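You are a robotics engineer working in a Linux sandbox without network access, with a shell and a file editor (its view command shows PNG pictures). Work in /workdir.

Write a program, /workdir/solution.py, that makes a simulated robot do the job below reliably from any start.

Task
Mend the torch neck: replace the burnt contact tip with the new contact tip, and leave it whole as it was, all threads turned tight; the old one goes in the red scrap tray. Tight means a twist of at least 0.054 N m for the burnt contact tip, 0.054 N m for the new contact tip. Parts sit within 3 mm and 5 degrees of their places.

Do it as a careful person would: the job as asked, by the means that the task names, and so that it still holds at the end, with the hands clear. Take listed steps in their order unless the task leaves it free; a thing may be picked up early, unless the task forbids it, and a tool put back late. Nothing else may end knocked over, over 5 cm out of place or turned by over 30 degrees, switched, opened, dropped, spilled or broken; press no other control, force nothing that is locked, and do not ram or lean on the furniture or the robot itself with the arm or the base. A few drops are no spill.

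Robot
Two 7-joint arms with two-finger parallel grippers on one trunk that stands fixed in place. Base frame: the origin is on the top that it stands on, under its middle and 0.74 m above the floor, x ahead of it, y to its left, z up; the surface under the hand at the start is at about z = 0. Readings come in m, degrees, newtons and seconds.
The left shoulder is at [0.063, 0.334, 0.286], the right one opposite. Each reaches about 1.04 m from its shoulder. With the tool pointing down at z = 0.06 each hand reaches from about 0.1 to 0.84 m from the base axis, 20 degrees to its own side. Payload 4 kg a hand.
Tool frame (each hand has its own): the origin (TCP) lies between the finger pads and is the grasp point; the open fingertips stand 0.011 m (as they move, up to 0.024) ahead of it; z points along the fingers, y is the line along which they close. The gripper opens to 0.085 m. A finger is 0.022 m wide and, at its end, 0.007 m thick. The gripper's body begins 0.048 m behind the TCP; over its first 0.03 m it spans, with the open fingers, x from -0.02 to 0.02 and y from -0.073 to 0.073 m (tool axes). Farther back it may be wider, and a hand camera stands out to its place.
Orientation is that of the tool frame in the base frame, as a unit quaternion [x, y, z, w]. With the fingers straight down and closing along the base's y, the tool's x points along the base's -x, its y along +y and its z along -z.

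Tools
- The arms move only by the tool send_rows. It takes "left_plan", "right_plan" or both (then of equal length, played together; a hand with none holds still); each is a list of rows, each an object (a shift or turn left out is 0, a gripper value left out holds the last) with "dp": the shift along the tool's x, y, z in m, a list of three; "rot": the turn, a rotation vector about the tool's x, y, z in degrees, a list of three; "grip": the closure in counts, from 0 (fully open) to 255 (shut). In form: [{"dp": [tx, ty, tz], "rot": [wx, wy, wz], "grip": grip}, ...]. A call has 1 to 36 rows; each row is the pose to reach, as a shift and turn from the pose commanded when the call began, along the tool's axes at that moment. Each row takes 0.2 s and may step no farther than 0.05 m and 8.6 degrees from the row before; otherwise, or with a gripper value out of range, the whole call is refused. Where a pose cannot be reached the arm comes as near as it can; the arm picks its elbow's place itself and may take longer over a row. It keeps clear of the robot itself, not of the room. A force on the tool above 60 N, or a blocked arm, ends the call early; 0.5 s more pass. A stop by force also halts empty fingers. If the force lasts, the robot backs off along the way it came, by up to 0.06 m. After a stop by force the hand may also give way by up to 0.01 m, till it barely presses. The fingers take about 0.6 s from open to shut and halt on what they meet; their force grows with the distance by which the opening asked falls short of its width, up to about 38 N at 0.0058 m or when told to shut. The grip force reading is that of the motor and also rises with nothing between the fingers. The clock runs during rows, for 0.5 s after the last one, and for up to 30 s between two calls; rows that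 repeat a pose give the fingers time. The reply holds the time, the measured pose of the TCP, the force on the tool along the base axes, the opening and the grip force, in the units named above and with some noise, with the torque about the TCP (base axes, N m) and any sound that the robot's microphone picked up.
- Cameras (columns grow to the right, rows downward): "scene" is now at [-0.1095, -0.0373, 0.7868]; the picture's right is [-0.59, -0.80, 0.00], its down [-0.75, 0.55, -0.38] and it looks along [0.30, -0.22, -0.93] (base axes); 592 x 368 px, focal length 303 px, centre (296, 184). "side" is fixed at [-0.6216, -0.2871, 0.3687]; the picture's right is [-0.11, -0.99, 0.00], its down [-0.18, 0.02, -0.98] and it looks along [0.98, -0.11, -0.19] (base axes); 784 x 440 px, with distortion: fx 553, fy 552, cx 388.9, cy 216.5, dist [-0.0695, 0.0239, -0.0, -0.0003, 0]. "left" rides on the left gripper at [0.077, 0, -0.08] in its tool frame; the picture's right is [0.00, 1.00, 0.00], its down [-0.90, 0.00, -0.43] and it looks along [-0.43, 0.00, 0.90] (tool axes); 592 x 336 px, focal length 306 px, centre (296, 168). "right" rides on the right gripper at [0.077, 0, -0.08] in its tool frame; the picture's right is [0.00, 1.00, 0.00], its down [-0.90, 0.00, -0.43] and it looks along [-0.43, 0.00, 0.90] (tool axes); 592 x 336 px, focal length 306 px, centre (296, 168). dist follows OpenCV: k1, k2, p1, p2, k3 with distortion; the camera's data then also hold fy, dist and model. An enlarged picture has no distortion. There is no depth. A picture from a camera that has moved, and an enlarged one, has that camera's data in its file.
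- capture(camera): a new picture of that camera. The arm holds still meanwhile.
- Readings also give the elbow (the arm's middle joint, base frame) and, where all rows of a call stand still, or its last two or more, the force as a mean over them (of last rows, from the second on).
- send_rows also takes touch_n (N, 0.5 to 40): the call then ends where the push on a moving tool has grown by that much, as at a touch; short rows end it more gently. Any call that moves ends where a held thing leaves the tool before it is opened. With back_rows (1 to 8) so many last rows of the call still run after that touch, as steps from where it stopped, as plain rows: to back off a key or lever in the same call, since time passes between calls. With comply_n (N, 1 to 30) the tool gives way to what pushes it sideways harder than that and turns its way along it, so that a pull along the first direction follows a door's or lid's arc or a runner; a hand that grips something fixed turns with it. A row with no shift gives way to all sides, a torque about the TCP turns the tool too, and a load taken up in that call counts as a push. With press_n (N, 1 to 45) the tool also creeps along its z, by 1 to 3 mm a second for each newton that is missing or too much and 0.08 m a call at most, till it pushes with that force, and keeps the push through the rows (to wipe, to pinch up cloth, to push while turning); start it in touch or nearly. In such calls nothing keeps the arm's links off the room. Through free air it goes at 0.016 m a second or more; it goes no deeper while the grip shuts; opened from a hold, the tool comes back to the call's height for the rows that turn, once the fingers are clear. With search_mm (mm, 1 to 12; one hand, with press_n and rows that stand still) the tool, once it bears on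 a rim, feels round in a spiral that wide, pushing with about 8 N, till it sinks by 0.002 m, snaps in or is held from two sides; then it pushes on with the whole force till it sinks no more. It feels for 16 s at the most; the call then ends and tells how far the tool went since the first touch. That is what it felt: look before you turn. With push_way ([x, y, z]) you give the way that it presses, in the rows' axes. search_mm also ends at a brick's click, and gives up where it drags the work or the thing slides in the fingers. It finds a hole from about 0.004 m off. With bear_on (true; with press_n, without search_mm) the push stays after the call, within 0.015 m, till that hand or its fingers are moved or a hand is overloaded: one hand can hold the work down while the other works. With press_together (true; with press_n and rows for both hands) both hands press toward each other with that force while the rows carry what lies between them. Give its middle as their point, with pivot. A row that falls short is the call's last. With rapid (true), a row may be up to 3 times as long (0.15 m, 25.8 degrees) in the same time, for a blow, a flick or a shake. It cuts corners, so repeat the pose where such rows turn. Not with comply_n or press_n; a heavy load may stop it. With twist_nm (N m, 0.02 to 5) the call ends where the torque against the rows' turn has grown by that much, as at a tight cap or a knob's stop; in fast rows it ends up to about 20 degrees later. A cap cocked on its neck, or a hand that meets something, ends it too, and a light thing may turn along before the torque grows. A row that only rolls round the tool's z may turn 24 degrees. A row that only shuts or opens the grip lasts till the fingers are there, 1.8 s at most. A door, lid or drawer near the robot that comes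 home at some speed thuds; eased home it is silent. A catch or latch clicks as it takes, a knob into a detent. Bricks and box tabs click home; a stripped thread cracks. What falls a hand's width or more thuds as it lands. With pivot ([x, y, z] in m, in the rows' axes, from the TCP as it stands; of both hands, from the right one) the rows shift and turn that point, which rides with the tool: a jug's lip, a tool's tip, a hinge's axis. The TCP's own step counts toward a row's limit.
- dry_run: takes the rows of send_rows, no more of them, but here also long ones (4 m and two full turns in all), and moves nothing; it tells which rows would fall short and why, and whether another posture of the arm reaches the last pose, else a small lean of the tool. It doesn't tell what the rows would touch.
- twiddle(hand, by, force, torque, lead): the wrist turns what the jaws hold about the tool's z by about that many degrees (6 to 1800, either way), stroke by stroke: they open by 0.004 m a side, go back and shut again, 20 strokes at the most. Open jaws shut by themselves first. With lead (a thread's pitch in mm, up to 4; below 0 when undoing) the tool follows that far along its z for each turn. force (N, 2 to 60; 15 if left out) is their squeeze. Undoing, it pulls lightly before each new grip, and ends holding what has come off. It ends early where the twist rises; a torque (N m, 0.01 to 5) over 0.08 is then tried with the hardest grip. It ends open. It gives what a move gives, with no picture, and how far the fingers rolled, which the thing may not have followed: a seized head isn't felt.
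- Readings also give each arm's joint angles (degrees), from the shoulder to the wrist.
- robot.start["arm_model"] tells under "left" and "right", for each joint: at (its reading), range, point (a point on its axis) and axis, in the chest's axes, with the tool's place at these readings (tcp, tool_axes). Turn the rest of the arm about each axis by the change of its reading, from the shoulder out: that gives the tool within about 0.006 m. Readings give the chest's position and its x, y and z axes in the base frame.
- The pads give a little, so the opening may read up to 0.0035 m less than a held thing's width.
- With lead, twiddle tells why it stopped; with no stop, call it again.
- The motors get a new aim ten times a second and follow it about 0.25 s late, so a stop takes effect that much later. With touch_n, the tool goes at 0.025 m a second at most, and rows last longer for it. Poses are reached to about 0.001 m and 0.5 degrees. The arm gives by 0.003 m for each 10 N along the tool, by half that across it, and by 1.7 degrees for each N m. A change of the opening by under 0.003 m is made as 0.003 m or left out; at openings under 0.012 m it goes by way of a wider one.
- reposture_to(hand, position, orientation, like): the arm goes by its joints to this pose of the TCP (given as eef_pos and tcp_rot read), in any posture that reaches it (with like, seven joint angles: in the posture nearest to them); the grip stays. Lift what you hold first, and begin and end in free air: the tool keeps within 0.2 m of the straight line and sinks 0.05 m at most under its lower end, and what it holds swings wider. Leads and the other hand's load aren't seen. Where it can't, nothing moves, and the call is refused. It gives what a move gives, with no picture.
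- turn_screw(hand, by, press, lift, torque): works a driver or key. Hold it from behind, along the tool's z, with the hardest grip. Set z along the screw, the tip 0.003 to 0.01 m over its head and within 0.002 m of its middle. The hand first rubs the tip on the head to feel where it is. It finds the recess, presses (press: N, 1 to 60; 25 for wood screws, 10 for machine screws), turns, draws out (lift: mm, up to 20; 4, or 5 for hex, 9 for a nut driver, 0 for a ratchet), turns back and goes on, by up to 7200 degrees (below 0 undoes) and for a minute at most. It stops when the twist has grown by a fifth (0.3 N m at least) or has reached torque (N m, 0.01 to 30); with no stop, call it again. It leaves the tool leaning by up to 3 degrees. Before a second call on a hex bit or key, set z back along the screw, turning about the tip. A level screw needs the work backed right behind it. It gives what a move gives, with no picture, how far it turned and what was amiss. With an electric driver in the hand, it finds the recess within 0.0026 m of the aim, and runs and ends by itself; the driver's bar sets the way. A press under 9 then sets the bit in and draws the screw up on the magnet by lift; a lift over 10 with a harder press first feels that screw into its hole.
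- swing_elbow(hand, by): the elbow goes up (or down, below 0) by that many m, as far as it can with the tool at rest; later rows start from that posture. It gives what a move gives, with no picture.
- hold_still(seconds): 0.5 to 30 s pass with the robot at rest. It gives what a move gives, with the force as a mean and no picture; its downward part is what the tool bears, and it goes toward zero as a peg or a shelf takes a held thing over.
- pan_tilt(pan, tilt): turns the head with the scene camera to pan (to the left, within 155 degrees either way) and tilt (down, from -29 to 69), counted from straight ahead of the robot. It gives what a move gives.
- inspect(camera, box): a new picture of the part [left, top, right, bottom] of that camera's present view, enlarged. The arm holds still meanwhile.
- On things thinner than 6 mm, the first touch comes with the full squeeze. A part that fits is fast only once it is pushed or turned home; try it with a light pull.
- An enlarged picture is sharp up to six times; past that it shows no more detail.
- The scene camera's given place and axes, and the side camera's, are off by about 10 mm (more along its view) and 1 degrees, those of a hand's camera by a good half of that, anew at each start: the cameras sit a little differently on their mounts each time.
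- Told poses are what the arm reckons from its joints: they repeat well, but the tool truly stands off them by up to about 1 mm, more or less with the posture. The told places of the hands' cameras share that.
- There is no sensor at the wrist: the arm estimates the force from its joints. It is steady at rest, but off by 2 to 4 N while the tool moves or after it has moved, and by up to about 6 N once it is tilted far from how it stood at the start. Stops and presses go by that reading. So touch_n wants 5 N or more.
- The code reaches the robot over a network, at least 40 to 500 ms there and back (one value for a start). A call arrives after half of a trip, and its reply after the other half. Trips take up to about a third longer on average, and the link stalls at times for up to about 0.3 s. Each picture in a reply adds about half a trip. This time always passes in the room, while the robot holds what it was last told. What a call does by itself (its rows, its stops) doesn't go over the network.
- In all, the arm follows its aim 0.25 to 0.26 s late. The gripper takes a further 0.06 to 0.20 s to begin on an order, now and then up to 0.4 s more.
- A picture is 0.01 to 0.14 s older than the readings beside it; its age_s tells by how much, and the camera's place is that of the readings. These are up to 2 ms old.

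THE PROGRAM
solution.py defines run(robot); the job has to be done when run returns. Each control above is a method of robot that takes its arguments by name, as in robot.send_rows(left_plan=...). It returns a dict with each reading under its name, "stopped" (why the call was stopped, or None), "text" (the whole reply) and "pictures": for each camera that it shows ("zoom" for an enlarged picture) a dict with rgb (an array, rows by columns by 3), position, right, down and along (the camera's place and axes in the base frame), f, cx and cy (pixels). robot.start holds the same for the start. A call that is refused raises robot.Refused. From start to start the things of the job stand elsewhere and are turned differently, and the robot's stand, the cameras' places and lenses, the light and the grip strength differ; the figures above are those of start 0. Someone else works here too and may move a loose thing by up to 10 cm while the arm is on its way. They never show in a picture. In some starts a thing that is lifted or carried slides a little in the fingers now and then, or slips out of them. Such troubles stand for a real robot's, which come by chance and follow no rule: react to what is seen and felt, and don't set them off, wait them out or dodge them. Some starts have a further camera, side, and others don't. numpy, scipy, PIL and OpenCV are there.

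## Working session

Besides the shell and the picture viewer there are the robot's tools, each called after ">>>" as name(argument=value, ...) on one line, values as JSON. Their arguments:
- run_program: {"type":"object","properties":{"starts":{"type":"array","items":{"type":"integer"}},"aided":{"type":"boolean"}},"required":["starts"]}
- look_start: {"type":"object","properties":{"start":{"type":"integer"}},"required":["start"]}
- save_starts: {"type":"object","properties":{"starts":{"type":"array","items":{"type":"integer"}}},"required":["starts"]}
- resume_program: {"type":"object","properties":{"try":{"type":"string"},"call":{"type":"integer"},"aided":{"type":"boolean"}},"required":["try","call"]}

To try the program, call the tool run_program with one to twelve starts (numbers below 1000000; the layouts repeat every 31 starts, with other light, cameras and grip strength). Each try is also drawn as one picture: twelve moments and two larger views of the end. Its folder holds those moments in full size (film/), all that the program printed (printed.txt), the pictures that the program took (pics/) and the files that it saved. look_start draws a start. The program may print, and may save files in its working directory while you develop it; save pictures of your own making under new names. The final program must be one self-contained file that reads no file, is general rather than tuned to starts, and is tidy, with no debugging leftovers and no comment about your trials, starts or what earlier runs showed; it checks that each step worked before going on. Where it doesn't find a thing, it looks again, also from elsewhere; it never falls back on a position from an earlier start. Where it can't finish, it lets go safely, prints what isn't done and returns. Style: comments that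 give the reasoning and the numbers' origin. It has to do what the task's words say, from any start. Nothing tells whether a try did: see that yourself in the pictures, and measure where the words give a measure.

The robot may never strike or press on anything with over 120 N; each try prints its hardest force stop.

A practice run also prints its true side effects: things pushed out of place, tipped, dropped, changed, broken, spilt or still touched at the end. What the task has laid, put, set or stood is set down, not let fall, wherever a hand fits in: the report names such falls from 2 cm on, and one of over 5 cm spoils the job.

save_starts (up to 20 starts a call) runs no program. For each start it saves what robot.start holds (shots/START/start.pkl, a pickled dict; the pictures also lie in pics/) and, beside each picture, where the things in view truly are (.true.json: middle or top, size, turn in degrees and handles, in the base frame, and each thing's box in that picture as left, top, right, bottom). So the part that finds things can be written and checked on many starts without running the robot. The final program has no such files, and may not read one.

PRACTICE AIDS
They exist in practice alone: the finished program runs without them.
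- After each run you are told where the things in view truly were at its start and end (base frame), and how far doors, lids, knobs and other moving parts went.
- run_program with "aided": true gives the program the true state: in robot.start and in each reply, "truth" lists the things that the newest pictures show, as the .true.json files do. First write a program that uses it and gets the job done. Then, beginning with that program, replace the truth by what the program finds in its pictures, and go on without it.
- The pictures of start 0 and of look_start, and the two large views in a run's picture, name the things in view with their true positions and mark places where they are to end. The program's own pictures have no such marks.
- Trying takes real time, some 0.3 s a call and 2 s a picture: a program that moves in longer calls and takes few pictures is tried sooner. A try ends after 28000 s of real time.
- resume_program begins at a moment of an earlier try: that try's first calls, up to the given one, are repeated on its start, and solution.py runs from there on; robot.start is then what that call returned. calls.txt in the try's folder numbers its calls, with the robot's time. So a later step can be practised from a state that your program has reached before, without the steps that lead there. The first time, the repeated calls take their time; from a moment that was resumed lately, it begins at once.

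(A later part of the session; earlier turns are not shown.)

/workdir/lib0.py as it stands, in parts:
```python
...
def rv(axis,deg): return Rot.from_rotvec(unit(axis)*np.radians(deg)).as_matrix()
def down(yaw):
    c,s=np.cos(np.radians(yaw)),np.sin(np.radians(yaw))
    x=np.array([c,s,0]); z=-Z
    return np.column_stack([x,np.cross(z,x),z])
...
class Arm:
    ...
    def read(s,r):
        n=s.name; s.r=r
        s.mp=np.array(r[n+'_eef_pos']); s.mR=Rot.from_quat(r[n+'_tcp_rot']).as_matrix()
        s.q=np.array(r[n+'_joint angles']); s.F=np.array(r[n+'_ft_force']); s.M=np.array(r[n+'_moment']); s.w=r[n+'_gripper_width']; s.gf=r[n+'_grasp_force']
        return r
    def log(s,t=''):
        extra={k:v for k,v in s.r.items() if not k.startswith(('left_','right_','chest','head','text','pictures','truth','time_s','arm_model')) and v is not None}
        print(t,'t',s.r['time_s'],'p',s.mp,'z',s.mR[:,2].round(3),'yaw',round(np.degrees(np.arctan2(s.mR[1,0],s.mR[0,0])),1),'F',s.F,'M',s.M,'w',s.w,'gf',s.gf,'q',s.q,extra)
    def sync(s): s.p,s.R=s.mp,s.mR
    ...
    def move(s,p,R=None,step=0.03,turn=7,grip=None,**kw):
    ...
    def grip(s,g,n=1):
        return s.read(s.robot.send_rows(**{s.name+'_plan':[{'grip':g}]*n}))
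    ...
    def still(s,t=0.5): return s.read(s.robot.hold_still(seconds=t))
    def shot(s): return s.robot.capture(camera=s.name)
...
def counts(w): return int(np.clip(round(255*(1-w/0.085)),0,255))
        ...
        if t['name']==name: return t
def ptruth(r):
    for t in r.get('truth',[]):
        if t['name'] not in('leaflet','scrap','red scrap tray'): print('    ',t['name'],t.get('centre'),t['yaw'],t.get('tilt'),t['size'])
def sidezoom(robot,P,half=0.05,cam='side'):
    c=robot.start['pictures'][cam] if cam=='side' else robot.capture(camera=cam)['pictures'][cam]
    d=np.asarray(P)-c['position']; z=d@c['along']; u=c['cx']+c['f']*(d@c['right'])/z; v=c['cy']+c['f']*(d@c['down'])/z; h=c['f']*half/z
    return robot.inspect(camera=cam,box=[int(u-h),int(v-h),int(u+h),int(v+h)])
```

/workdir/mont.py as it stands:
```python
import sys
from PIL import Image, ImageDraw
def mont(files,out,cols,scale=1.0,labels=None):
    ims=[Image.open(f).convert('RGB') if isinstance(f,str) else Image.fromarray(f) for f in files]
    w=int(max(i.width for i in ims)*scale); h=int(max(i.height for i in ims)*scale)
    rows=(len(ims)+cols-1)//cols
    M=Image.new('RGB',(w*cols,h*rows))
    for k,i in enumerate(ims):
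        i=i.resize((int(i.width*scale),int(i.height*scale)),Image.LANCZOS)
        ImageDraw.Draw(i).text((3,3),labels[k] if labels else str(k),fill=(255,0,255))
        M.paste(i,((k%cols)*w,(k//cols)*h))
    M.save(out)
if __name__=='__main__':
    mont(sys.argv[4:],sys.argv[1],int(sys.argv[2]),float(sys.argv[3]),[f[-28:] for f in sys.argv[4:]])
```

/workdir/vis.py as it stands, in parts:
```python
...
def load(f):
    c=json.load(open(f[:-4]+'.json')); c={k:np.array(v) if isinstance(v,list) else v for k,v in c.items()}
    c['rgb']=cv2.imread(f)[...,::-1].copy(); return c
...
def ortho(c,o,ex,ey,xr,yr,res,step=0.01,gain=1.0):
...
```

>>> run_program(starts=[10], aided=true)

```text
start 10: the program ran to its end; ended at 63 s after 39 calls; force stops 0; side effects: none; picture: runs/008_start10/film.png
truly, at the start (base frame, m): new contact tip middle [0.198, 0.055, 0.008], turned 43.0 degrees; torch nozzle middle [0.16, -0.105, 0.103], turned 90.0 degrees; scrap top [0.158, 0.216, 0.004], turned 85.0 degrees; red scrap tray middle [0.158, 0.216, 0.013], turned 85.0 degrees
truly, at the end (base frame, m): gas diffuser middle [0.16, -0.105, 0.091], turned 90.0 degrees; new contact tip middle [0.198, 0.055, 0.008], turned 43.0 degrees; torch nozzle middle [0.19, -0.21, 0.039], turned 90.0 degrees; burnt contact tip middle [0.16, -0.105, 0.119], turned 90.0 degrees; scrap top [0.158, 0.216, 0.004], turned 85.0 degrees; red scrap tray middle [0.158, 0.216, 0.013], turned 85.0 degrees; star knob middle [0.09, -0.485, 0.016], turned 90.0 degrees; leaflet middle [-0.184, 0.137, 0.133], turned 96.0 degrees
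about the tool's z of": [40.0, -360.0]}
pull t 25.4 p [ 0.1599 -0.1052  0.1321] z [ 0.001 -0.001 -1.   ] yaw 90.0 F [-1.7 -1.3 -1.5] M [ 0.28 -0.16 -0.08] w 0.0299 gf 29.1 q [ 40.   46.6 -62.4 100.1  46.2  63.1 152.1] {"left joints allow a turn about the tool's z of": [40.0, -360.0]}
     gas diffuser [0.16, -0.105, 0.091] 90.0 0 [0.021, 0.021, 0.022]
     new contact tip [0.198, 0.055, 0.008] 43.0 98 [0.019, 0.019, 0.042]
     torch nozzle [0.16, -0.105, 0.127] 90.0 0 [0.03, 0.03, 0.078]
     star knob [0.09, -0.485, 0.016] 90.0 0 [0.042, 0.037, 0.031]
off t 27.8 p [ 0.16   -0.1048  0.2108] z [ 0.001 -0.001 -1.   ] yaw 90.0 F [-1.   0.3 -1.7] M [ 0.01 -0.04 -0.13] w 0.0299 gf 29.3 q [ 37.4  41.  -68.   93.4  39.5  73.1 157.4] {"left joints allow a turn about the tool's z of": [40.0, -360.0]}
     gas diffuser [0.16, -0.105, 0.091] 90.0 0 [0.021, 0.021, 0.022]
     new contact tip [0.198, 0.055, 0.008] 43.0 98 [0.019, 0.019, 0.042]
     torch nozzle [0.16, -0.105, 0.206] 90.0 0 [0.03, 0.03, 0.078]
     burnt contact tip [0.16, -0.105, 0.119] 90.0 0 [0.019, 0.019, 0.042]
     star knob [0.09, -0.485, 0.016] 90.0 0 [0.042, 0.037, 0.031]
     gas diffuser [0.16, -0.105, 0.091] 90.0 0 [0.021, 0.021, 0.022]
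     new contact tip [0.198, 0.055, 0.008] 43.0 98 [0.019, 0.019, 0.042]
     torch nozzle [0.16, -0.105, 0.206] 90.0 0 [0.03, 0.03, 0.078]
     burnt contact tip [0.16, -0.105, 0.119] 90.0 0 [0.019, 0.019, 0.042]
     star knob [0.09, -0.485, 0.016] 90.0 0 [0.042, 0.037, 0.031]
down t 34.1 p [ 0.1899 -0.2101  0.0438] z [-0.001 -0.001 -1.   ] yaw 89.8 F [-2.1 -0.5  1. ] M [ 0.2  -0.08  0.06] w 0.0299 gf 28.7 q [ 50.   62.2 -54.   80.7  52.8  63.9 157.4] {'stopped': "stopped in row 8 (left hand): the force on the tool changed by as much as was asked; the commanded pose now lies on the row's line, as far along as the tool got", "left joints allow a turn about the tool's z of": [20.0, -360.0], 'stopped in row 8 (left hand)': "the force on the tool changed by as much as was asked; the commanded pose now lies on the row's line, as far along as the tool got"}
     gas diffuser [0.16, -0.105, 0.091] 90.0 0 [0.021, 0.021, 0.022]
     new contact tip [0.198, 0.055, 0.008] 43.0 98 [0.019, 0.019, 0.042]
     torch nozzle [0.19, -0.21, 0.039] 90.0 0 [0.03, 0.03, 0.078]
     burnt contact tip [0.16, -0.105, 0.119] 90.0 0 [0.019, 0.019, 0.042]
     star knob [0.09, -0.485, 0.016] 90.0 0 [0.042, 0.037, 0.031]
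     clamp bar [0.09, -0.56, 0.007] 88.0 0 [0.025, 0.17, 0.014]
```

```bash
cd /workdir; D=runs/008_start10; cut -c1-190 $D/printed.txt | head -11; ls $D/pics | grep png | tr '\n' ' '; cat > t.py <<'E'
from vis import *
import glob
D='runs/008_start10/pics/'
fs=[f for f in sorted(glob.glob(D+'*.png')) if '000_' not in f]
mont([load(f)['rgb'] for f in fs],'v/b.png',3,0.8,[f[-14:] for f in fs])
z=[f for f in fs if 'zoom' in f]
mont([ortho(load(z[2]),[0.16,-0.1015,0],[0,1,0],[0,0,-1],(-0.03,0.03),(-0.15,-0.06),0.0001,0.005,1.5)],'v/a.png',1)
E
python3 t.py
```

```text
 t 8.4 p [ 0.1598 -0.1047  0.2196] z [ 0.001 -0.001 -1.   ] yaw 90.0 F [-2.3  0.1  1.2] M [ 0.12 -0.14  0.05] w 0.0452 gf 0.1 q [ 37.3  40.4 -68.5  92.4  38.8  74.3 157.9] {"left joints allo
at t 11.7 p [ 0.1597 -0.1051  0.1082] z [ 0.001 -0.001 -1.   ] yaw 89.8 F [-1.1  0.5  0.4] M [-0.05 -0.05  0.1 ] w 0.0452 gf 0.1 q [ 41.   48.4 -60.5 101.7  48.5  60.2 150.3] {}
shut t 14.2 p [ 0.1598 -0.1051  0.1082] z [ 0.001 -0.001 -1.   ] yaw 90.0 F [-0.4  0.6  0.8] M [-0.06 -0.06  0.07] w 0.0299 gf 29.0 q [ 41.   48.4 -60.4 101.7  48.6  60.2 150.3] {}
pull t 15.7 p [ 0.1599 -0.105   0.1082] z [-0.001 -0.001 -1.   ] yaw 89.8 F [-0.9 -0.9 -7.7] M [-0.12 -0.09  0.1 ] w 0.0299 gf 28.9 q [ 40.9  48.4 -60.5 101.7  48.5  60.2 150.3] {"left joint
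pull t 17.1 p [ 0.1599 -0.1049  0.1116] z [-0.001 -0.001 -1.   ] yaw 89.8 F [-1.7  0.2 -7.9] M [-0.06 -0.01 -0.06] w 0.0299 gf 28.9 q [ 40.8  48.1 -60.8 101.5  48.2  60.6 150.6] {"left joint
pull t 18.6 p [ 0.1599 -0.1048  0.1156] z [-0.001 -0.001 -1.   ] yaw 89.8 F [-1.2 -0.1 -3.7] M [ 0.18  0.02 -0.22] w 0.0299 gf 28.6 q [ 40.6  47.8 -61.1 101.2  47.8  61.1 150.9] {"left joint
pull t 19.9 p [ 0.1601 -0.1049  0.12  ] z [ 0.001 -0.001 -1.   ] yaw 89.8 F [-1.2  0.2  0.6] M [ 0.07  0.04 -0.16] w 0.0299 gf 28.4 q [ 40.5  47.5 -61.5 100.9  47.3  61.6 151.2] {"left joint
pull t 21.4 p [ 0.16   -0.1049  0.1222] z [ 0.001 -0.001 -1.   ] yaw 89.8 F [-2.2  0.6 -1.7] M [-0.05 -0.07 -0.14] w 0.0299 gf 28.6 q [ 40.4  47.3 -61.7 100.8  47.1  61.9 151.4] {"left joint
pull t 22.6 p [ 0.1597 -0.1047  0.1252] z [ 0.001 -0.001 -1.   ] yaw 89.8 F [-1.3  0.3 -1.2] M [-0.01 -0.17 -0.24] w 0.0299 gf 28.8 q [ 40.2  47.  -61.9 100.6  46.8  62.2 151.6] {"left joint
pull t 24.0 p [ 0.1595 -0.1053  0.1289] z [ 0.001 -0.001 -1.   ] yaw 89.8 F [-2.  -1.3 -1.8] M [ 0.22 -0.14 -0.14] w 0.0299 gf 29.2 q [ 40.1  46.8 -62.2 100.2  46.5  62.7 151.9] {"left joint
pull t 25.4 p [ 0.1599 -0.1052  0.1321] z [ 0.001 -0.001 -1.   ] yaw 90.0 F [-1.7 -1.3 -1.5] M [ 0.28 -0.16 -0.08] w 0.0299 gf 29.1 q [ 40.   46.6 -62.4 100.1  46.2  63.1 152.1] {"left joint
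000_left.png 000_right.png 000_scene.png 000_side.png 007_left.png 011_left.png 022_zoom.png 024_left.png 025_zoom.png 033_left.png 041_left.png 042_zoom.png 047_left.png 048_zoom.png 
```

View /workdir/v/b.png

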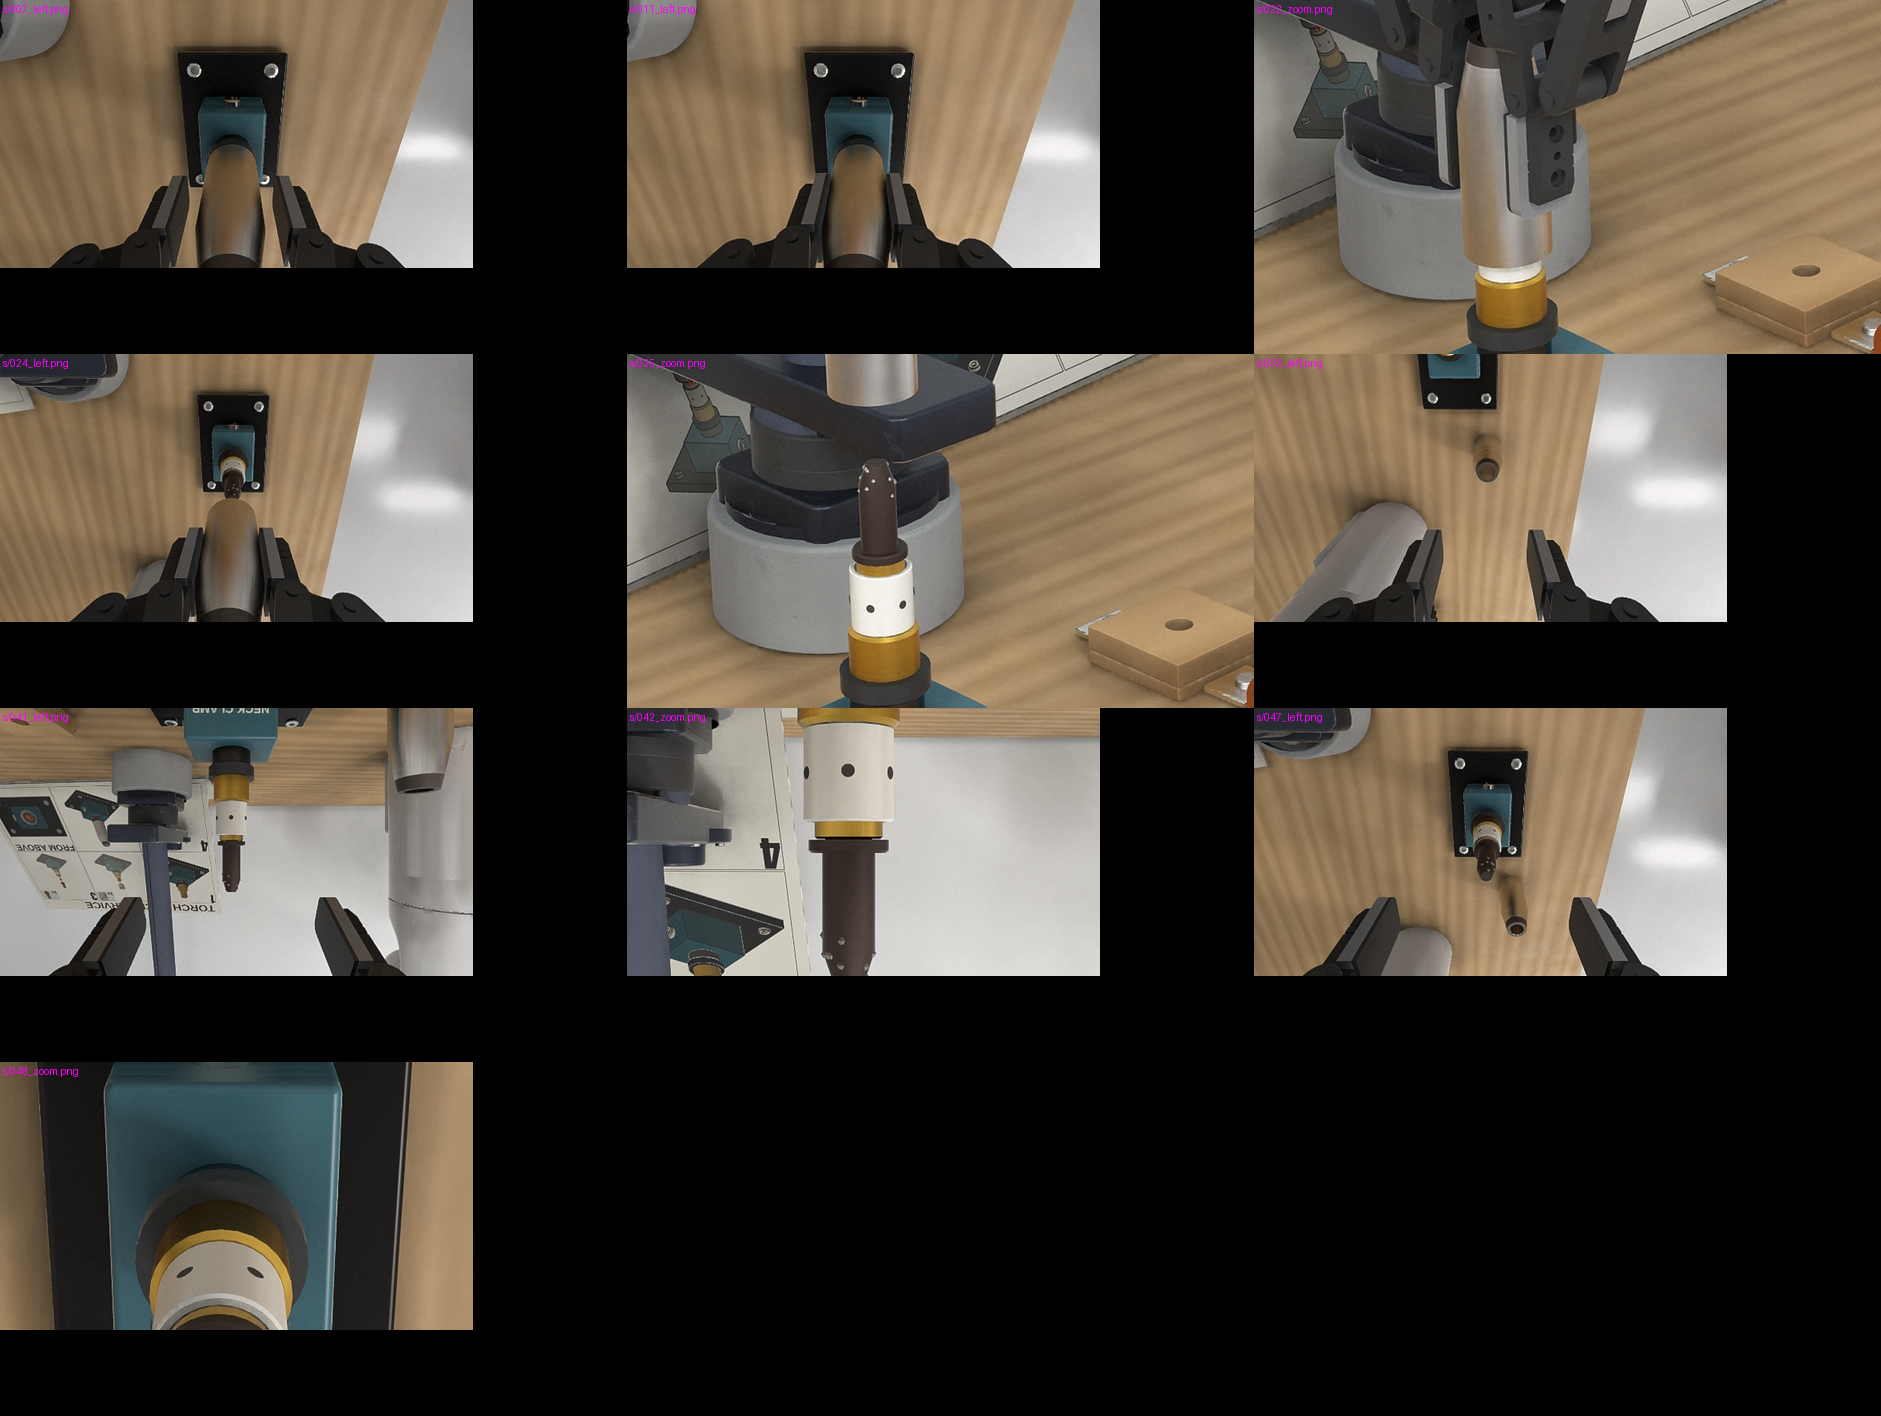

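View /workdir/v/a.png

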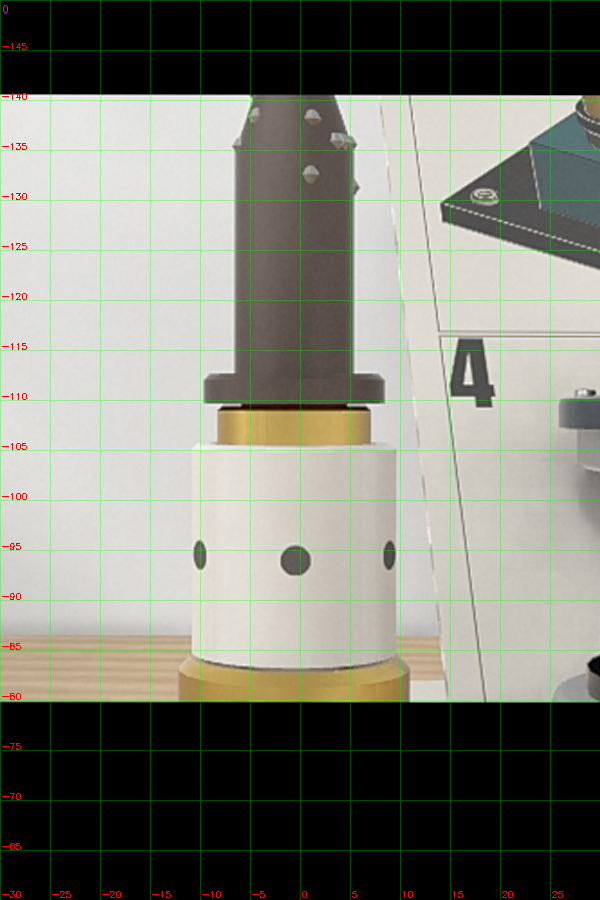

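```bash
cd /workdir; tail -5 runs/008_start10/calls.txt; python3 - <<'E'
s=open('lib0.py').read()
s=s.replace("extra={k:v for k,v in s.r.items() if not k.startswith(('left_','right_','chest','head','text','pictures','truth','time_s','arm_model')) and v is not None}",
"extra=[l for l in s.r['text'].split('\\n') if not l.startswith(('left_','right_','chest','head','time_s','left joints allow','right joints allow'))]")
s=s.replace("'z',s.mR[:,2].round(3),","'z',s.mR[:,2].round(3),").replace("'q',s.q,extra)","'q',s.q.round().astype(int),*extra)")
s=s.replace("if t['name'] not in('leaflet','scrap','red scrap tray'): print('    ',t['name'],t.get('centre'),t['yaw'],t.get('tilt'),t['size'])","if t['name'] in names: print('    ',t['name'],t.get('centre'),t['yaw'],t.get('tilt'))").replace("def ptruth(r):","def ptruth(r,names=('new contact tip','burnt contact tip')):")
open('lib0.py','w').write(s)
E
cat > exp.py <<'E'
def run(robot):
    L=Arm(robot,'left')
    T=np.array([0.16,-0.105,0])
    L.move(T+[0,0,0.18],down(45),grip=counts(0.03))
    L.move(T+[0,0,0.1365],step=0.015); L.still(); L.log('at'); L.shot()
    for k in range(8):
        r=L.read(robot.twiddle(hand='left',by=-270,lead=-1.5,force=20)); L.sync(); L.log('tw'); ptruth(sidezoom(robot,T+[0,0,0.12],0.03),('burnt contact tip',))
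        if L.w<0.014: break
    L.move(L.p+[0,0,0.03],step=0.005); L.log('up'); L.shot(); ptruth(sidezoom(robot,T+[0,0,0.12],0.03))
E
cat lib0.py exp.py > solution.py
```

```text
35 56.5 s send_rows
36 61.7 s reposture_to
37 62.8 s hold_still
38 62.9 s capture
39 63.0 s inspect
```

>>> resume_program(try="runs/008_start10", call=37, aided=true)

```text
start 10: the program crashed; ended at 101 s after 5 calls; force stops 0; side effects: none; picture: runs/009_start10/film.png
truly, at the start (base frame, m): new contact tip middle [0.198, 0.055, 0.008], turned 43.0 degrees; torch nozzle middle [0.16, -0.105, 0.103], turned 90.0 degrees; scrap top [0.158, 0.216, 0.004], turned 85.0 degrees; red scrap tray middle [0.158, 0.216, 0.013], turned 85.0 degrees
truly, at the end (base frame, m): gas diffuser middle [0.16, -0.105, 0.091], turned 90.0 degrees; new contact tip middle [0.198, 0.055, 0.008], turned 43.0 degrees; torch nozzle middle [0.19, -0.21, 0.039], turned 90.0 degrees; burnt contact tip middle [0.16, -0.105, 0.12], turned -12.0 degrees; scrap top [0.158, 0.216, 0.004], turned 85.0 degrees; red scrap tray middle [0.158, 0.216, 0.013], turned 85.0 degrees; star knob middle [0.09, -0.485, 0.016], turned 90.0 degrees; leaflet middle [-0.184, 0.137, 0.133], turned 96.0 degrees
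at t 67.1 p [ 0.1608 -0.1048  0.1367] z [ 0.002  0.001 -1.   ] yaw 45.2 F [-0.9  0.3  1.6] M [ 0.01 -0.01  0.01] w 0.0296 gf 0.1 q [  95   31   27  102  -18   51 -106]
tw t 101.1 p [ 0.16   -0.1043  0.1381] z [ 0.003  0.001 -1.   ] yaw -45.3 F [-1.3  0.5  0. ] M [-0.06 -0.07  0.01] w 0.0192 gf 0.1 q [ 75  30  -3 101   2  49 -34] fingers rolled: -270.0 strokes: 3
Traceback (most recent call last):
  File "solution.py", line 104, in run
    r=L.read(robot.twiddle(hand='left',by=-270,lead=-1.5,force=20)); L.sync(); L.log('tw'); ptruth(sidezoom(robot,T+[0,0,0.12],0.03),('burnt contact tip',))
                                                                                                   ~~~~~~~~^^^^^^^^^^^^^^^^^^^^^^^^^
  File "solution.py", line 95, in sidezoom
    c=robot.start['pictures'][cam] if cam=='side' else robot.capture(camera=cam)['pictures'][cam]
      ~~~~~~~~~~~~~~~~~~~~~~~^^^^^
KeyError: 'side'
```

```bash
cd /workdir; sed -i "s/c=robot.start\['pictures'\]\[cam\] if cam=='side' else robot.capture(camera=cam)\['pictures'\]\[cam\]/c=robot.capture(camera=cam)['pictures'][cam]/" lib0.py; cat > exp.py <<'E'
def run(robot):
    L=Arm(robot,'left')
    T=np.array([0.16,-0.105,0])
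    L.move(T+[0,0,0.18],down(45),grip=counts(0.03))
    L.move(T+[0,0,0.1365],step=0.015); L.still(); L.log('at'); L.shot()
    for by in (-60,-90,-130,-360,-360,-360,-360,-360):
        r=L.read(robot.twiddle(hand='left',by=by,lead=-1.5,force=20)); L.sync(); L.log('tw%d'%by); ptruth(sidezoom(robot,T+[0,0,0.12],0.03),('burnt contact tip',))
        if L.w<0.014: break
    L.move(L.p+[0,0,0.03],step=0.005); L.log('up'); L.shot(); ptruth(sidezoom(robot,T+[0,0,0.12],0.03))
E
cat lib0.py exp.py > solution.py
```

```text
(no output)
```

>>> resume_program(try="runs/008_start10", call=37, aided=true)

```text
start 10: the program ran to its end; ended at 206 s after 26 calls; force stops 0; side effects: tn burnt is still touched; picture: runs/010_start10/film.png
truly, at the start (base frame, m): new contact tip middle [0.198, 0.055, 0.008], turned 43.0 degrees; torch nozzle middle [0.16, -0.105, 0.103], turned 90.0 degrees; scrap top [0.158, 0.216, 0.004], turned 85.0 degrees; red scrap tray middle [0.158, 0.216, 0.013], turned 85.0 degrees
truly, at the end (base frame, m): gas diffuser middle [0.16, -0.105, 0.091], turned 90.0 degrees; new contact tip middle [0.198, 0.055, 0.008], turned 43.0 degrees; torch nozzle middle [0.19, -0.21, 0.039], turned 90.0 degrees; burnt contact tip middle [0.16, -0.104, 0.159], turned -151.0 degrees; scrap top [0.158, 0.216, 0.004], turned 85.0 degrees; red scrap tray middle [0.158, 0.216, 0.013], turned 85.0 degrees; star knob middle [0.09, -0.485, 0.016], turned 90.0 degrees; leaflet middle [-0.184, 0.137, 0.133], turned 96.0 degrees
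at t 67.1 p [ 0.1608 -0.1048  0.1367] z [ 0.002  0.001 -1.   ] yaw 45.2 F [-0.9  0.3  1.6] M [ 0.01 -0.01  0.01] w 0.0296 gf 0.1 q [  95   31   27  102  -18   51 -106]
tw-60 t 73.4 p [ 0.16   -0.1042  0.1369] z [ 0.002 -0.001 -1.   ] yaw 105.0 F [-0.3  0.2  0.1] M [-0.02 -0.01 -0.01] w 0.0192 gf 0.1 q [ 103   33   39  102  -25   53 -158] fingers rolled: -60.0 strokes: 1
     burnt contact tip [0.16, -0.105, 0.119] 139.0 0
tw-90 t 94.2 p [ 0.1603 -0.1033  0.1374] z [ 0.  0. -1.] yaw 74.8 F [-2.3 -0.2 -1.2] M [ 0.09 -0.16 -0.05] w 0.0189 gf 0.0 q [  97   31   29  102  -19   52 -134] fingers rolled: -90.0 strokes: 2
     burnt contact tip [0.16, -0.105, 0.12] -132.0 0
tw-130 t 112.9 p [ 0.1601 -0.1038  0.1377] z [ 0.     0.003 -1.   ] yaw 85.1 F [-1.7  0.8 -0.1] M [-0.07 -0.15 -0.02] w 0.0189 gf 0.0 q [  97   31   30  102  -19   52 -144] fingers rolled: -130.0 strokes: 2
     burnt contact tip [0.16, -0.105, 0.12] -2.0 0
tw-360 t 148.1 p [ 0.1601 -0.1039  0.1398] z [ 0.001 -0.004 -1.   ] yaw 85.6 F [-0.5 -0.3 -0.6] M [ 0.18  0.04 -0.07] w 0.0189 gf 0.1 q [  96   31   28  102  -18   51 -146] fingers rolled: -360.0 strokes: 3
     burnt contact tip [0.16, -0.105, 0.122] -1.0 0
tw-360 t 184.3 p [ 0.16   -0.1037  0.1418] z [ 0.007  0.001 -1.   ] yaw 85.1 F [-2.1 -0.5  0.6] M [ 0.1  -0.21 -0.08] w 0.0189 gf 0.0 q [  94   30   24  102  -15   51 -148] fingers rolled: -360.0 strokes: 3
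     burnt contact tip [0.16, -0.105, 0.123] -1.0 0
tw-360 t 203.4 p [ 0.1599 -0.1039  0.1472] z [ 0.008  0.002 -1.   ] yaw 115.1 F [-0.7 -0.4  0.2] M [ 0.07  0.02 -0.12] w 0.0124 gf 28.9 q [ 103   32   38  102  -23   54 -170] fingers rolled: -210.0 strokes: 2 stopped: it has come off its thread and is still held
     burnt contact tip [0.16, -0.104, 0.129] -151.0 1
up t 205.8 p [ 0.16   -0.1039  0.1775] z [ 0.008  0.002 -1.   ] yaw 115.1 F [-1.3  0.9 -1. ] M [-0.13 -0.11 -0.18] w 0.0124 gf 28.3 q [ 109   32   48   99  -26   61 -167]
     new contact tip [0.198, 0.055, 0.008] 43.0 98
     burnt contact tip [0.16, -0.104, 0.159] -151.0 1
```

```bash
cd /workdir; tail -7 runs/010_start10/calls.txt; cat > last.py <<'E'
import sys,glob
from vis import *
# usage: last.py rundir cols scale [pattern] [from] [to]
D=sys.argv[1]; pat=sys.argv[4] if len(sys.argv)>4 else '*'
fs=[f for f in sorted(glob.glob(f'{D}/pics/*{pat}*.png'.replace('***','*'))) if '/000_' not in f]
a=int(sys.argv[5]) if len(sys.argv)>5 else 0; b=int(sys.argv[6]) if len(sys.argv)>6 else None
fs=fs[a:b]; print(len(fs))
mont([load(f)['rgb'] for f in fs],'v/a.png',int(sys.argv[2]),float(sys.argv[3]),[f.split('/')[-1] for f in fs])
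E
python3 mont.py v/a.png 3 0.8 $(ls runs/010_start10/pics/*zoom.png | tail -4) $(ls runs/010_start10/pics/*left.png | tail -2)
```

```text
57 203.4 s twiddle
58 203.5 s capture
59 203.7 s inspect
60 205.8 s send_rows
61 205.9 s capture
62 206.1 s capture
63 206.2 s inspect
```

View /workdir/v/a.png

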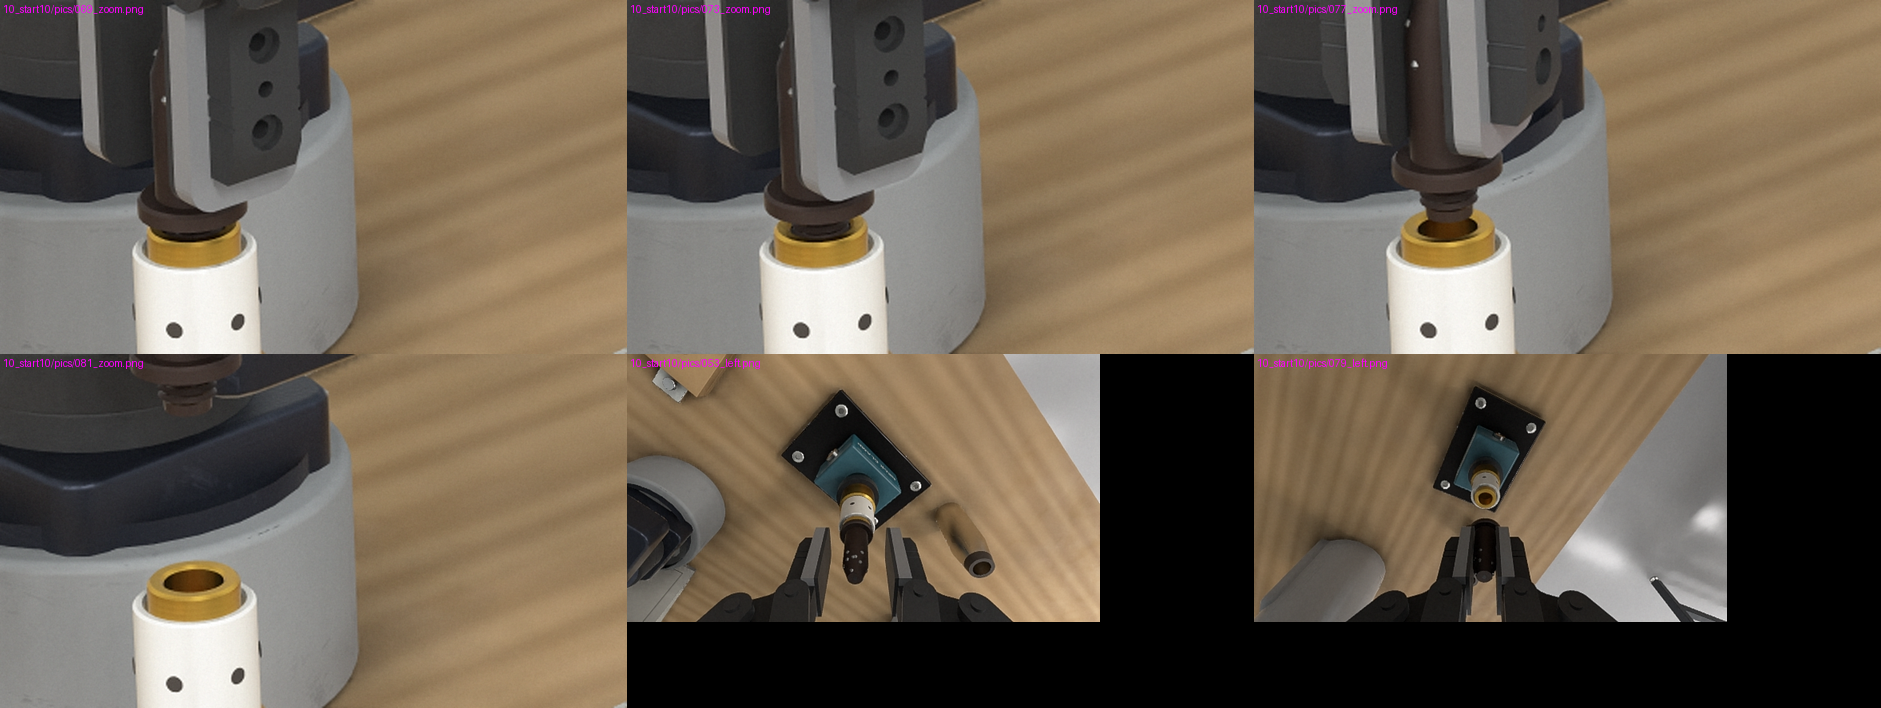

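```bash
cd /workdir; cat > exp.py <<'E'
def run(robot):
    L=Arm(robot,'left')
    T=np.array([0.16,-0.1045,0])
    B=('burnt contact tip',)
    L.move(T+[0,0,0.16],down(45))
    for tilt,off in ((0,0),(3,0),(6,0),(0,0.0012)):
        R=rv([1,0,0],tilt)@down(45); p=T+[off,0,0.108]-R[:,2]*0.0385
        L.move(p+[0,0,0.003],R); L.still(); L.log('over %g'%tilt)
        L.move(p-[0,0,0.012],step=0.001,touch_n=5); L.log('touch'); ptruth(sidezoom(robot,T+[0,0,0.12],0.03),B)
        L.still(); L.log('still')
        L.grip(counts(0.03)); L.still(2); L.log('open'); ptruth(sidezoom(robot,T+[0,0,0.12],0.03),B)
        L.move(T+[0,0,0.1415],down(45),step=0.003); L.grip(255); L.log('shut'); L.move(T+[0,0,0.16],step=0.003); L.log('up'); ptruth(L.shot(),B)
E
cat lib0.py exp.py > solution.py
```

```text
(no output)
```

>>> resume_program(try="runs/010_start10", call=60, aided=true)

```text
start 10: the program ran to its end; ended at 266 s after 57 calls; force stops 0; side effects: tn burnt is still touched; picture: runs/011_start10/film.png
truly, at the start (base frame, m): new contact tip middle [0.198, 0.055, 0.008], turned 43.0 degrees; torch nozzle middle [0.16, -0.105, 0.103], turned 90.0 degrees; scrap top [0.158, 0.216, 0.004], turned 85.0 degrees; red scrap tray middle [0.158, 0.216, 0.013], turned 85.0 degrees
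truly, at the end (base frame, m): gas diffuser middle [0.16, -0.105, 0.091], turned 90.0 degrees; new contact tip middle [0.198, 0.055, 0.008], turned 43.0 degrees; torch nozzle middle [0.19, -0.21, 0.039], turned 90.0 degrees; burnt contact tip middle [0.16, -0.105, 0.142], turned 166.0 degrees; scrap top [0.158, 0.216, 0.004], turned 85.0 degrees; red scrap tray middle [0.158, 0.216, 0.013], turned 85.0 degrees; star knob middle [0.09, -0.485, 0.016], turned 90.0 degrees; leaflet middle [-0.184, 0.137, 0.133], turned 96.0 degrees
01  0.1439] z [-0.006  0.108 -0.994] yaw 44.8 F [-1.9  1.   1.2] M [-0.03 -0.18  0.06] w 0.0124 gf 29.3 q [  95   35   27   94  -15   61 -108] stopped in row 9 (left hand): the force on the tool changed by as much as was asked; the commanded pose now lies on the row's line, as far along as the tool got
     burnt contact tip [0.16, -0.108, 0.127] 144.0 6
still t 243.0 p [ 0.1597 -0.1101  0.144 ] z [-0.006  0.108 -0.994] yaw 44.8 F [-2.   1.2  0.9] M [-0.03 -0.19  0.05] w 0.0124 gf 28.7 q [  95   35   27   94  -15   61 -108]
open t 246.8 p [ 0.1597 -0.1101  0.1439] z [-0.006  0.108 -0.994] yaw 44.8 F [-1.1  0.1  0.1] M [0.01 0.01 0.08] w 0.0299 gf 0.1 q [  95   35   27   94  -15   61 -108]
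     burnt contact tip [0.16, -0.105, 0.124] 169.0 0
shut t 249.6 p [ 0.1599 -0.1043  0.1421] z [-0.003 -0.003 -1.   ] yaw 45.0 F [-1.4 -1.5  0. ] M [ 0.18 -0.24  0.03] w 0.0121 gf 28.9 q [  95   30   26  102  -17   52 -106]
up t 251.6 p [ 0.1599 -0.1046  0.1607] z [-0.    -0.004 -1.   ] yaw 45.0 F [-0.3 -0.2 -0.3] M [ 0.19  0.16 -0.28] w 0.0121 gf 28.5 q [  95   29   27  100  -16   54 -107]
     burnt contact tip [0.16, -0.105, 0.142] 169.0 0
over 0 t 253.7 p [ 0.1614 -0.1046  0.1501] z [-0.003 -0.003 -1.   ] yaw 45.0 F [-1.1  0.   0.6] M [ 0.09 -0.03  0.09] w 0.0121 gf 28.7 q [  95   30   26  101  -16   53 -106]
touch t 255.9 p [ 0.1615 -0.1045  0.1456] z [-0.003 -0.003 -1.   ] yaw 45.0 F [-2.6  0.7  2. ] M [-0.08 -0.36  0.07] w 0.0121 gf 29.2 q [  94   30   26  101  -16   52 -106] stopped in row 8 (left hand): the force on the tool changed by as much as was asked; the commanded pose now lies on the row's line, as far along as the tool got
     burnt contact tip [0.162, -0.105, 0.127] 169.0 0
still t 257.3 p [ 0.1615 -0.1046  0.1456] z [-0.003 -0.003 -1.   ] yaw 45.0 F [-2.6  0.9  1.9] M [-0.09 -0.35  0.06] w 0.0121 gf 28.8 q [  94   30   26  101  -16   52 -106]
open t 261.1 p [ 0.1615 -0.1046  0.1456] z [-0.003 -0.003 -1.   ] yaw 45.0 F [-2.6  0.8  1.6] M [-0.1  -0.35  0.06] w 0.0299 gf 0.0 q [  94   30   26  101  -16   52 -106]
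     burnt contact tip [0.16, -0.105, 0.124] 167.0 0
shut t 263.5 p [ 0.1599 -0.1042  0.1416] z [ 0.007 -0.001 -1.   ] yaw 45.0 F [ 0.2 -1.7  1.2] M [ 0.12  0.05 -0.02] w 0.0121 gf 28.4 q [  95   30   26  102  -16   51 -107]
up t 265.5 p [ 0.1598 -0.1041  0.1597] z [ 0.007 -0.001 -1.   ] yaw 45.0 F [-1.   0.1  0.4] M [-0.01 -0.12 -0.16] w 0.0121 gf 28.6 q [  96   29   27  100  -15   54 -108]
     burnt contact tip [0.16, -0.105, 0.142] 166.0 0
```

```bash
cd /workdir; cut -c1-120 runs/011_start10/printed.txt | head -24; python3 last.py runs/011_start10 4 0.55 zoom -8
```

```text
over 0 t 210.5 p [ 0.1597 -0.1042  0.1497] z [ 0.001  0.003 -1.   ] yaw 45.2 F [-1.4 -0.4  0.5] M [ 0.12  0.   -0.02] w 
touch t 213.4 p [ 0.16   -0.1043  0.1419] z [ 0.001  0.003 -1.   ] yaw 45.2 F [-2.3 -0.3  0.4] M [ 0.13 -0.15  0.14] w 0
     burnt contact tip [0.16, -0.105, 0.124] 140.0 0
still t 214.9 p [ 0.16   -0.1043  0.1419] z [ 0.001  0.003 -1.   ] yaw 45.2 F [-2.1 -0.5  0.2] M [ 0.12 -0.14  0.15] w 0
open t 218.8 p [ 0.16   -0.1043  0.1419] z [ 0.001  0.003 -1.   ] yaw 45.2 F [-2.  -0.4  0.1] M [ 0.11 -0.16  0.15] w 0.
     burnt contact tip [0.16, -0.105, 0.124] 140.0 0
shut t 220.9 p [ 0.16   -0.104   0.1418] z [ 0.002 -0.004 -1.   ] yaw 45.2 F [-1.3 -0.5 -1.1] M [ 0.2  -0.11  0.18] w 0.
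up t 222.9 p [ 0.1596 -0.1047  0.1599] z [ 0.002 -0.006 -1.   ] yaw 45.2 F [-1.8  0.1 -1.3] M [ 0.01 -0.2  -0.1 ] w 0.01
     burnt contact tip [0.159, -0.106, 0.142] 140.0 0
over 3 t 225.0 p [ 0.1601 -0.1062  0.1495] z [-0.001  0.049 -0.999] yaw 45.1 F [-2.7 -1.   0.5] M [ 0.17 -0.27 -0.04] w 
touch t 227.4 p [ 0.1601 -0.1055  0.142 ] z [ 0.003  0.049 -0.999] yaw 45.1 F [-2.6  3.3  1.5] M [-0.16 -0.28 -0.05] w 0
     burnt contact tip [0.16, -0.105, 0.124] 144.0 0
still t 228.9 p [ 0.1601 -0.1055  0.142 ] z [ 0.004  0.047 -0.999] yaw 45.1 F [-2.7  3.4  1.6] M [-0.16 -0.31 -0.06] w 0
open t 232.7 p [ 0.1598 -0.1068  0.1419] z [-0.001  0.049 -0.999] yaw 45.1 F [-1.8  1.3  1.4] M [-0.1  -0.16 -0.08] w 0.
     burnt contact tip [0.16, -0.105, 0.124] 144.0 0
shut t 235.0 p [ 0.1594 -0.105   0.1413] z [-0.003  0.001 -1.   ] yaw 45.0 F [-3.8  0.3  2.1] M [ 0.31 -0.24 -0.1 ] w 0.
up t 237.0 p [ 0.16   -0.1058  0.16  ] z [-0.003  0.001 -1.   ] yaw 45.0 F [-2.3 -0.3  0.4] M [ 0.11 -0.21 -0.17] w 0.01
     burnt contact tip [0.161, -0.106, 0.142] 143.0 0
over 6 t 239.1 p [ 0.1602 -0.1095  0.1491] z [-0.005  0.106 -0.994] yaw 44.8 F [-2.2 -0.6  1.4] M [ 0.04 -0.2  -0.01] w 
touch t 241.6 p [ 0.1597 -0.1101  0.1439] z [-0.006  0.108 -0.994] yaw 44.8 F [-1.9  1.   1.2] M [-0.03 -0.18  0.06] w 0
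     burnt contact tip [0.16, -0.108, 0.127] 144.0 6
still t 243.0 p [ 0.1597 -0.1101  0.144 ] z [-0.006  0.108 -0.994] yaw 44.8 F [-2.   1.2  0.9] M [-0.03 -0.19  0.05] w 0
open t 246.8 p [ 0.1597 -0.1101  0.1439] z [-0.006  0.108 -0.994] yaw 44.8 F [-1.1  0.1  0.1] M [0.01 0.01 0.08] w 0.029
     burnt contact tip [0.16, -0.105, 0.124] 169.0 0
8
```

View /workdir/v/a.png

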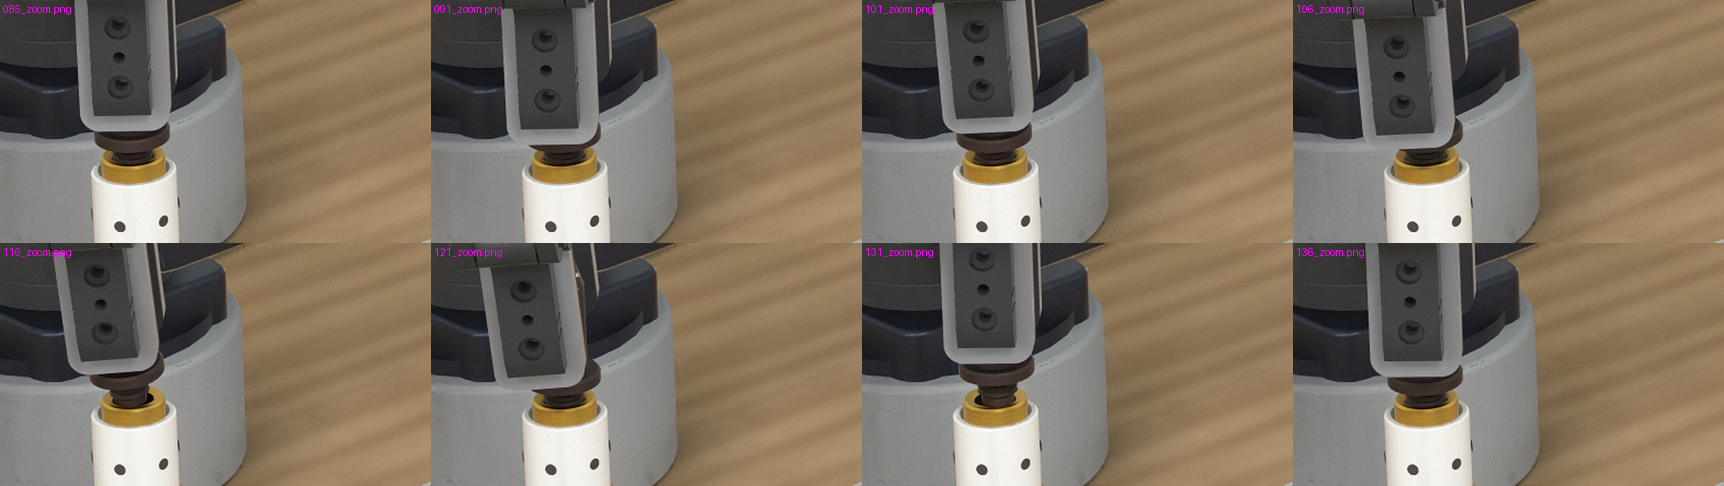

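```bash
cd /workdir; cat > exp.py <<'E'
def run(robot):
    L=Arm(robot,'left')
    T=np.array([0.16,-0.1045,0])
    B=('burnt contact tip',)
    L.move(T+[0,0,0.16],down(45))
    L.move(T+[0,0,0.135],step=0.002,touch_n=5); L.log('touch')
    L.grip(counts(0.02))
    for k in range(20):
        L.move([T[0],T[1],L.mp[2]],down(80),turn=20)
        r=L.read(robot.twiddle(hand='left',by=90,lead=1.5,force=20,torque=0.08)); L.sync(); L.log('tw'); ptruth(L.shot(),B)
        if 'stopped:' in r['text']: break
    for tq in (0.08,0.1,0.15,0.2,0.3,0.5):
        L.move([T[0],T[1],L.mp[2]],down(80),turn=20)
        r=L.read(robot.twiddle(hand='left',by=90,lead=1.5,force=20,torque=tq)); L.sync(); L.log('tq %g'%tq); ptruth(L.shot(),B)
    print(r)
E
sed -i "s/    print(r)/    print({k:v for k,v in r.items() if k not in('truth','text')})/" exp.py
cat lib0.py exp.py > solution.py
```

```text
(no output)
```

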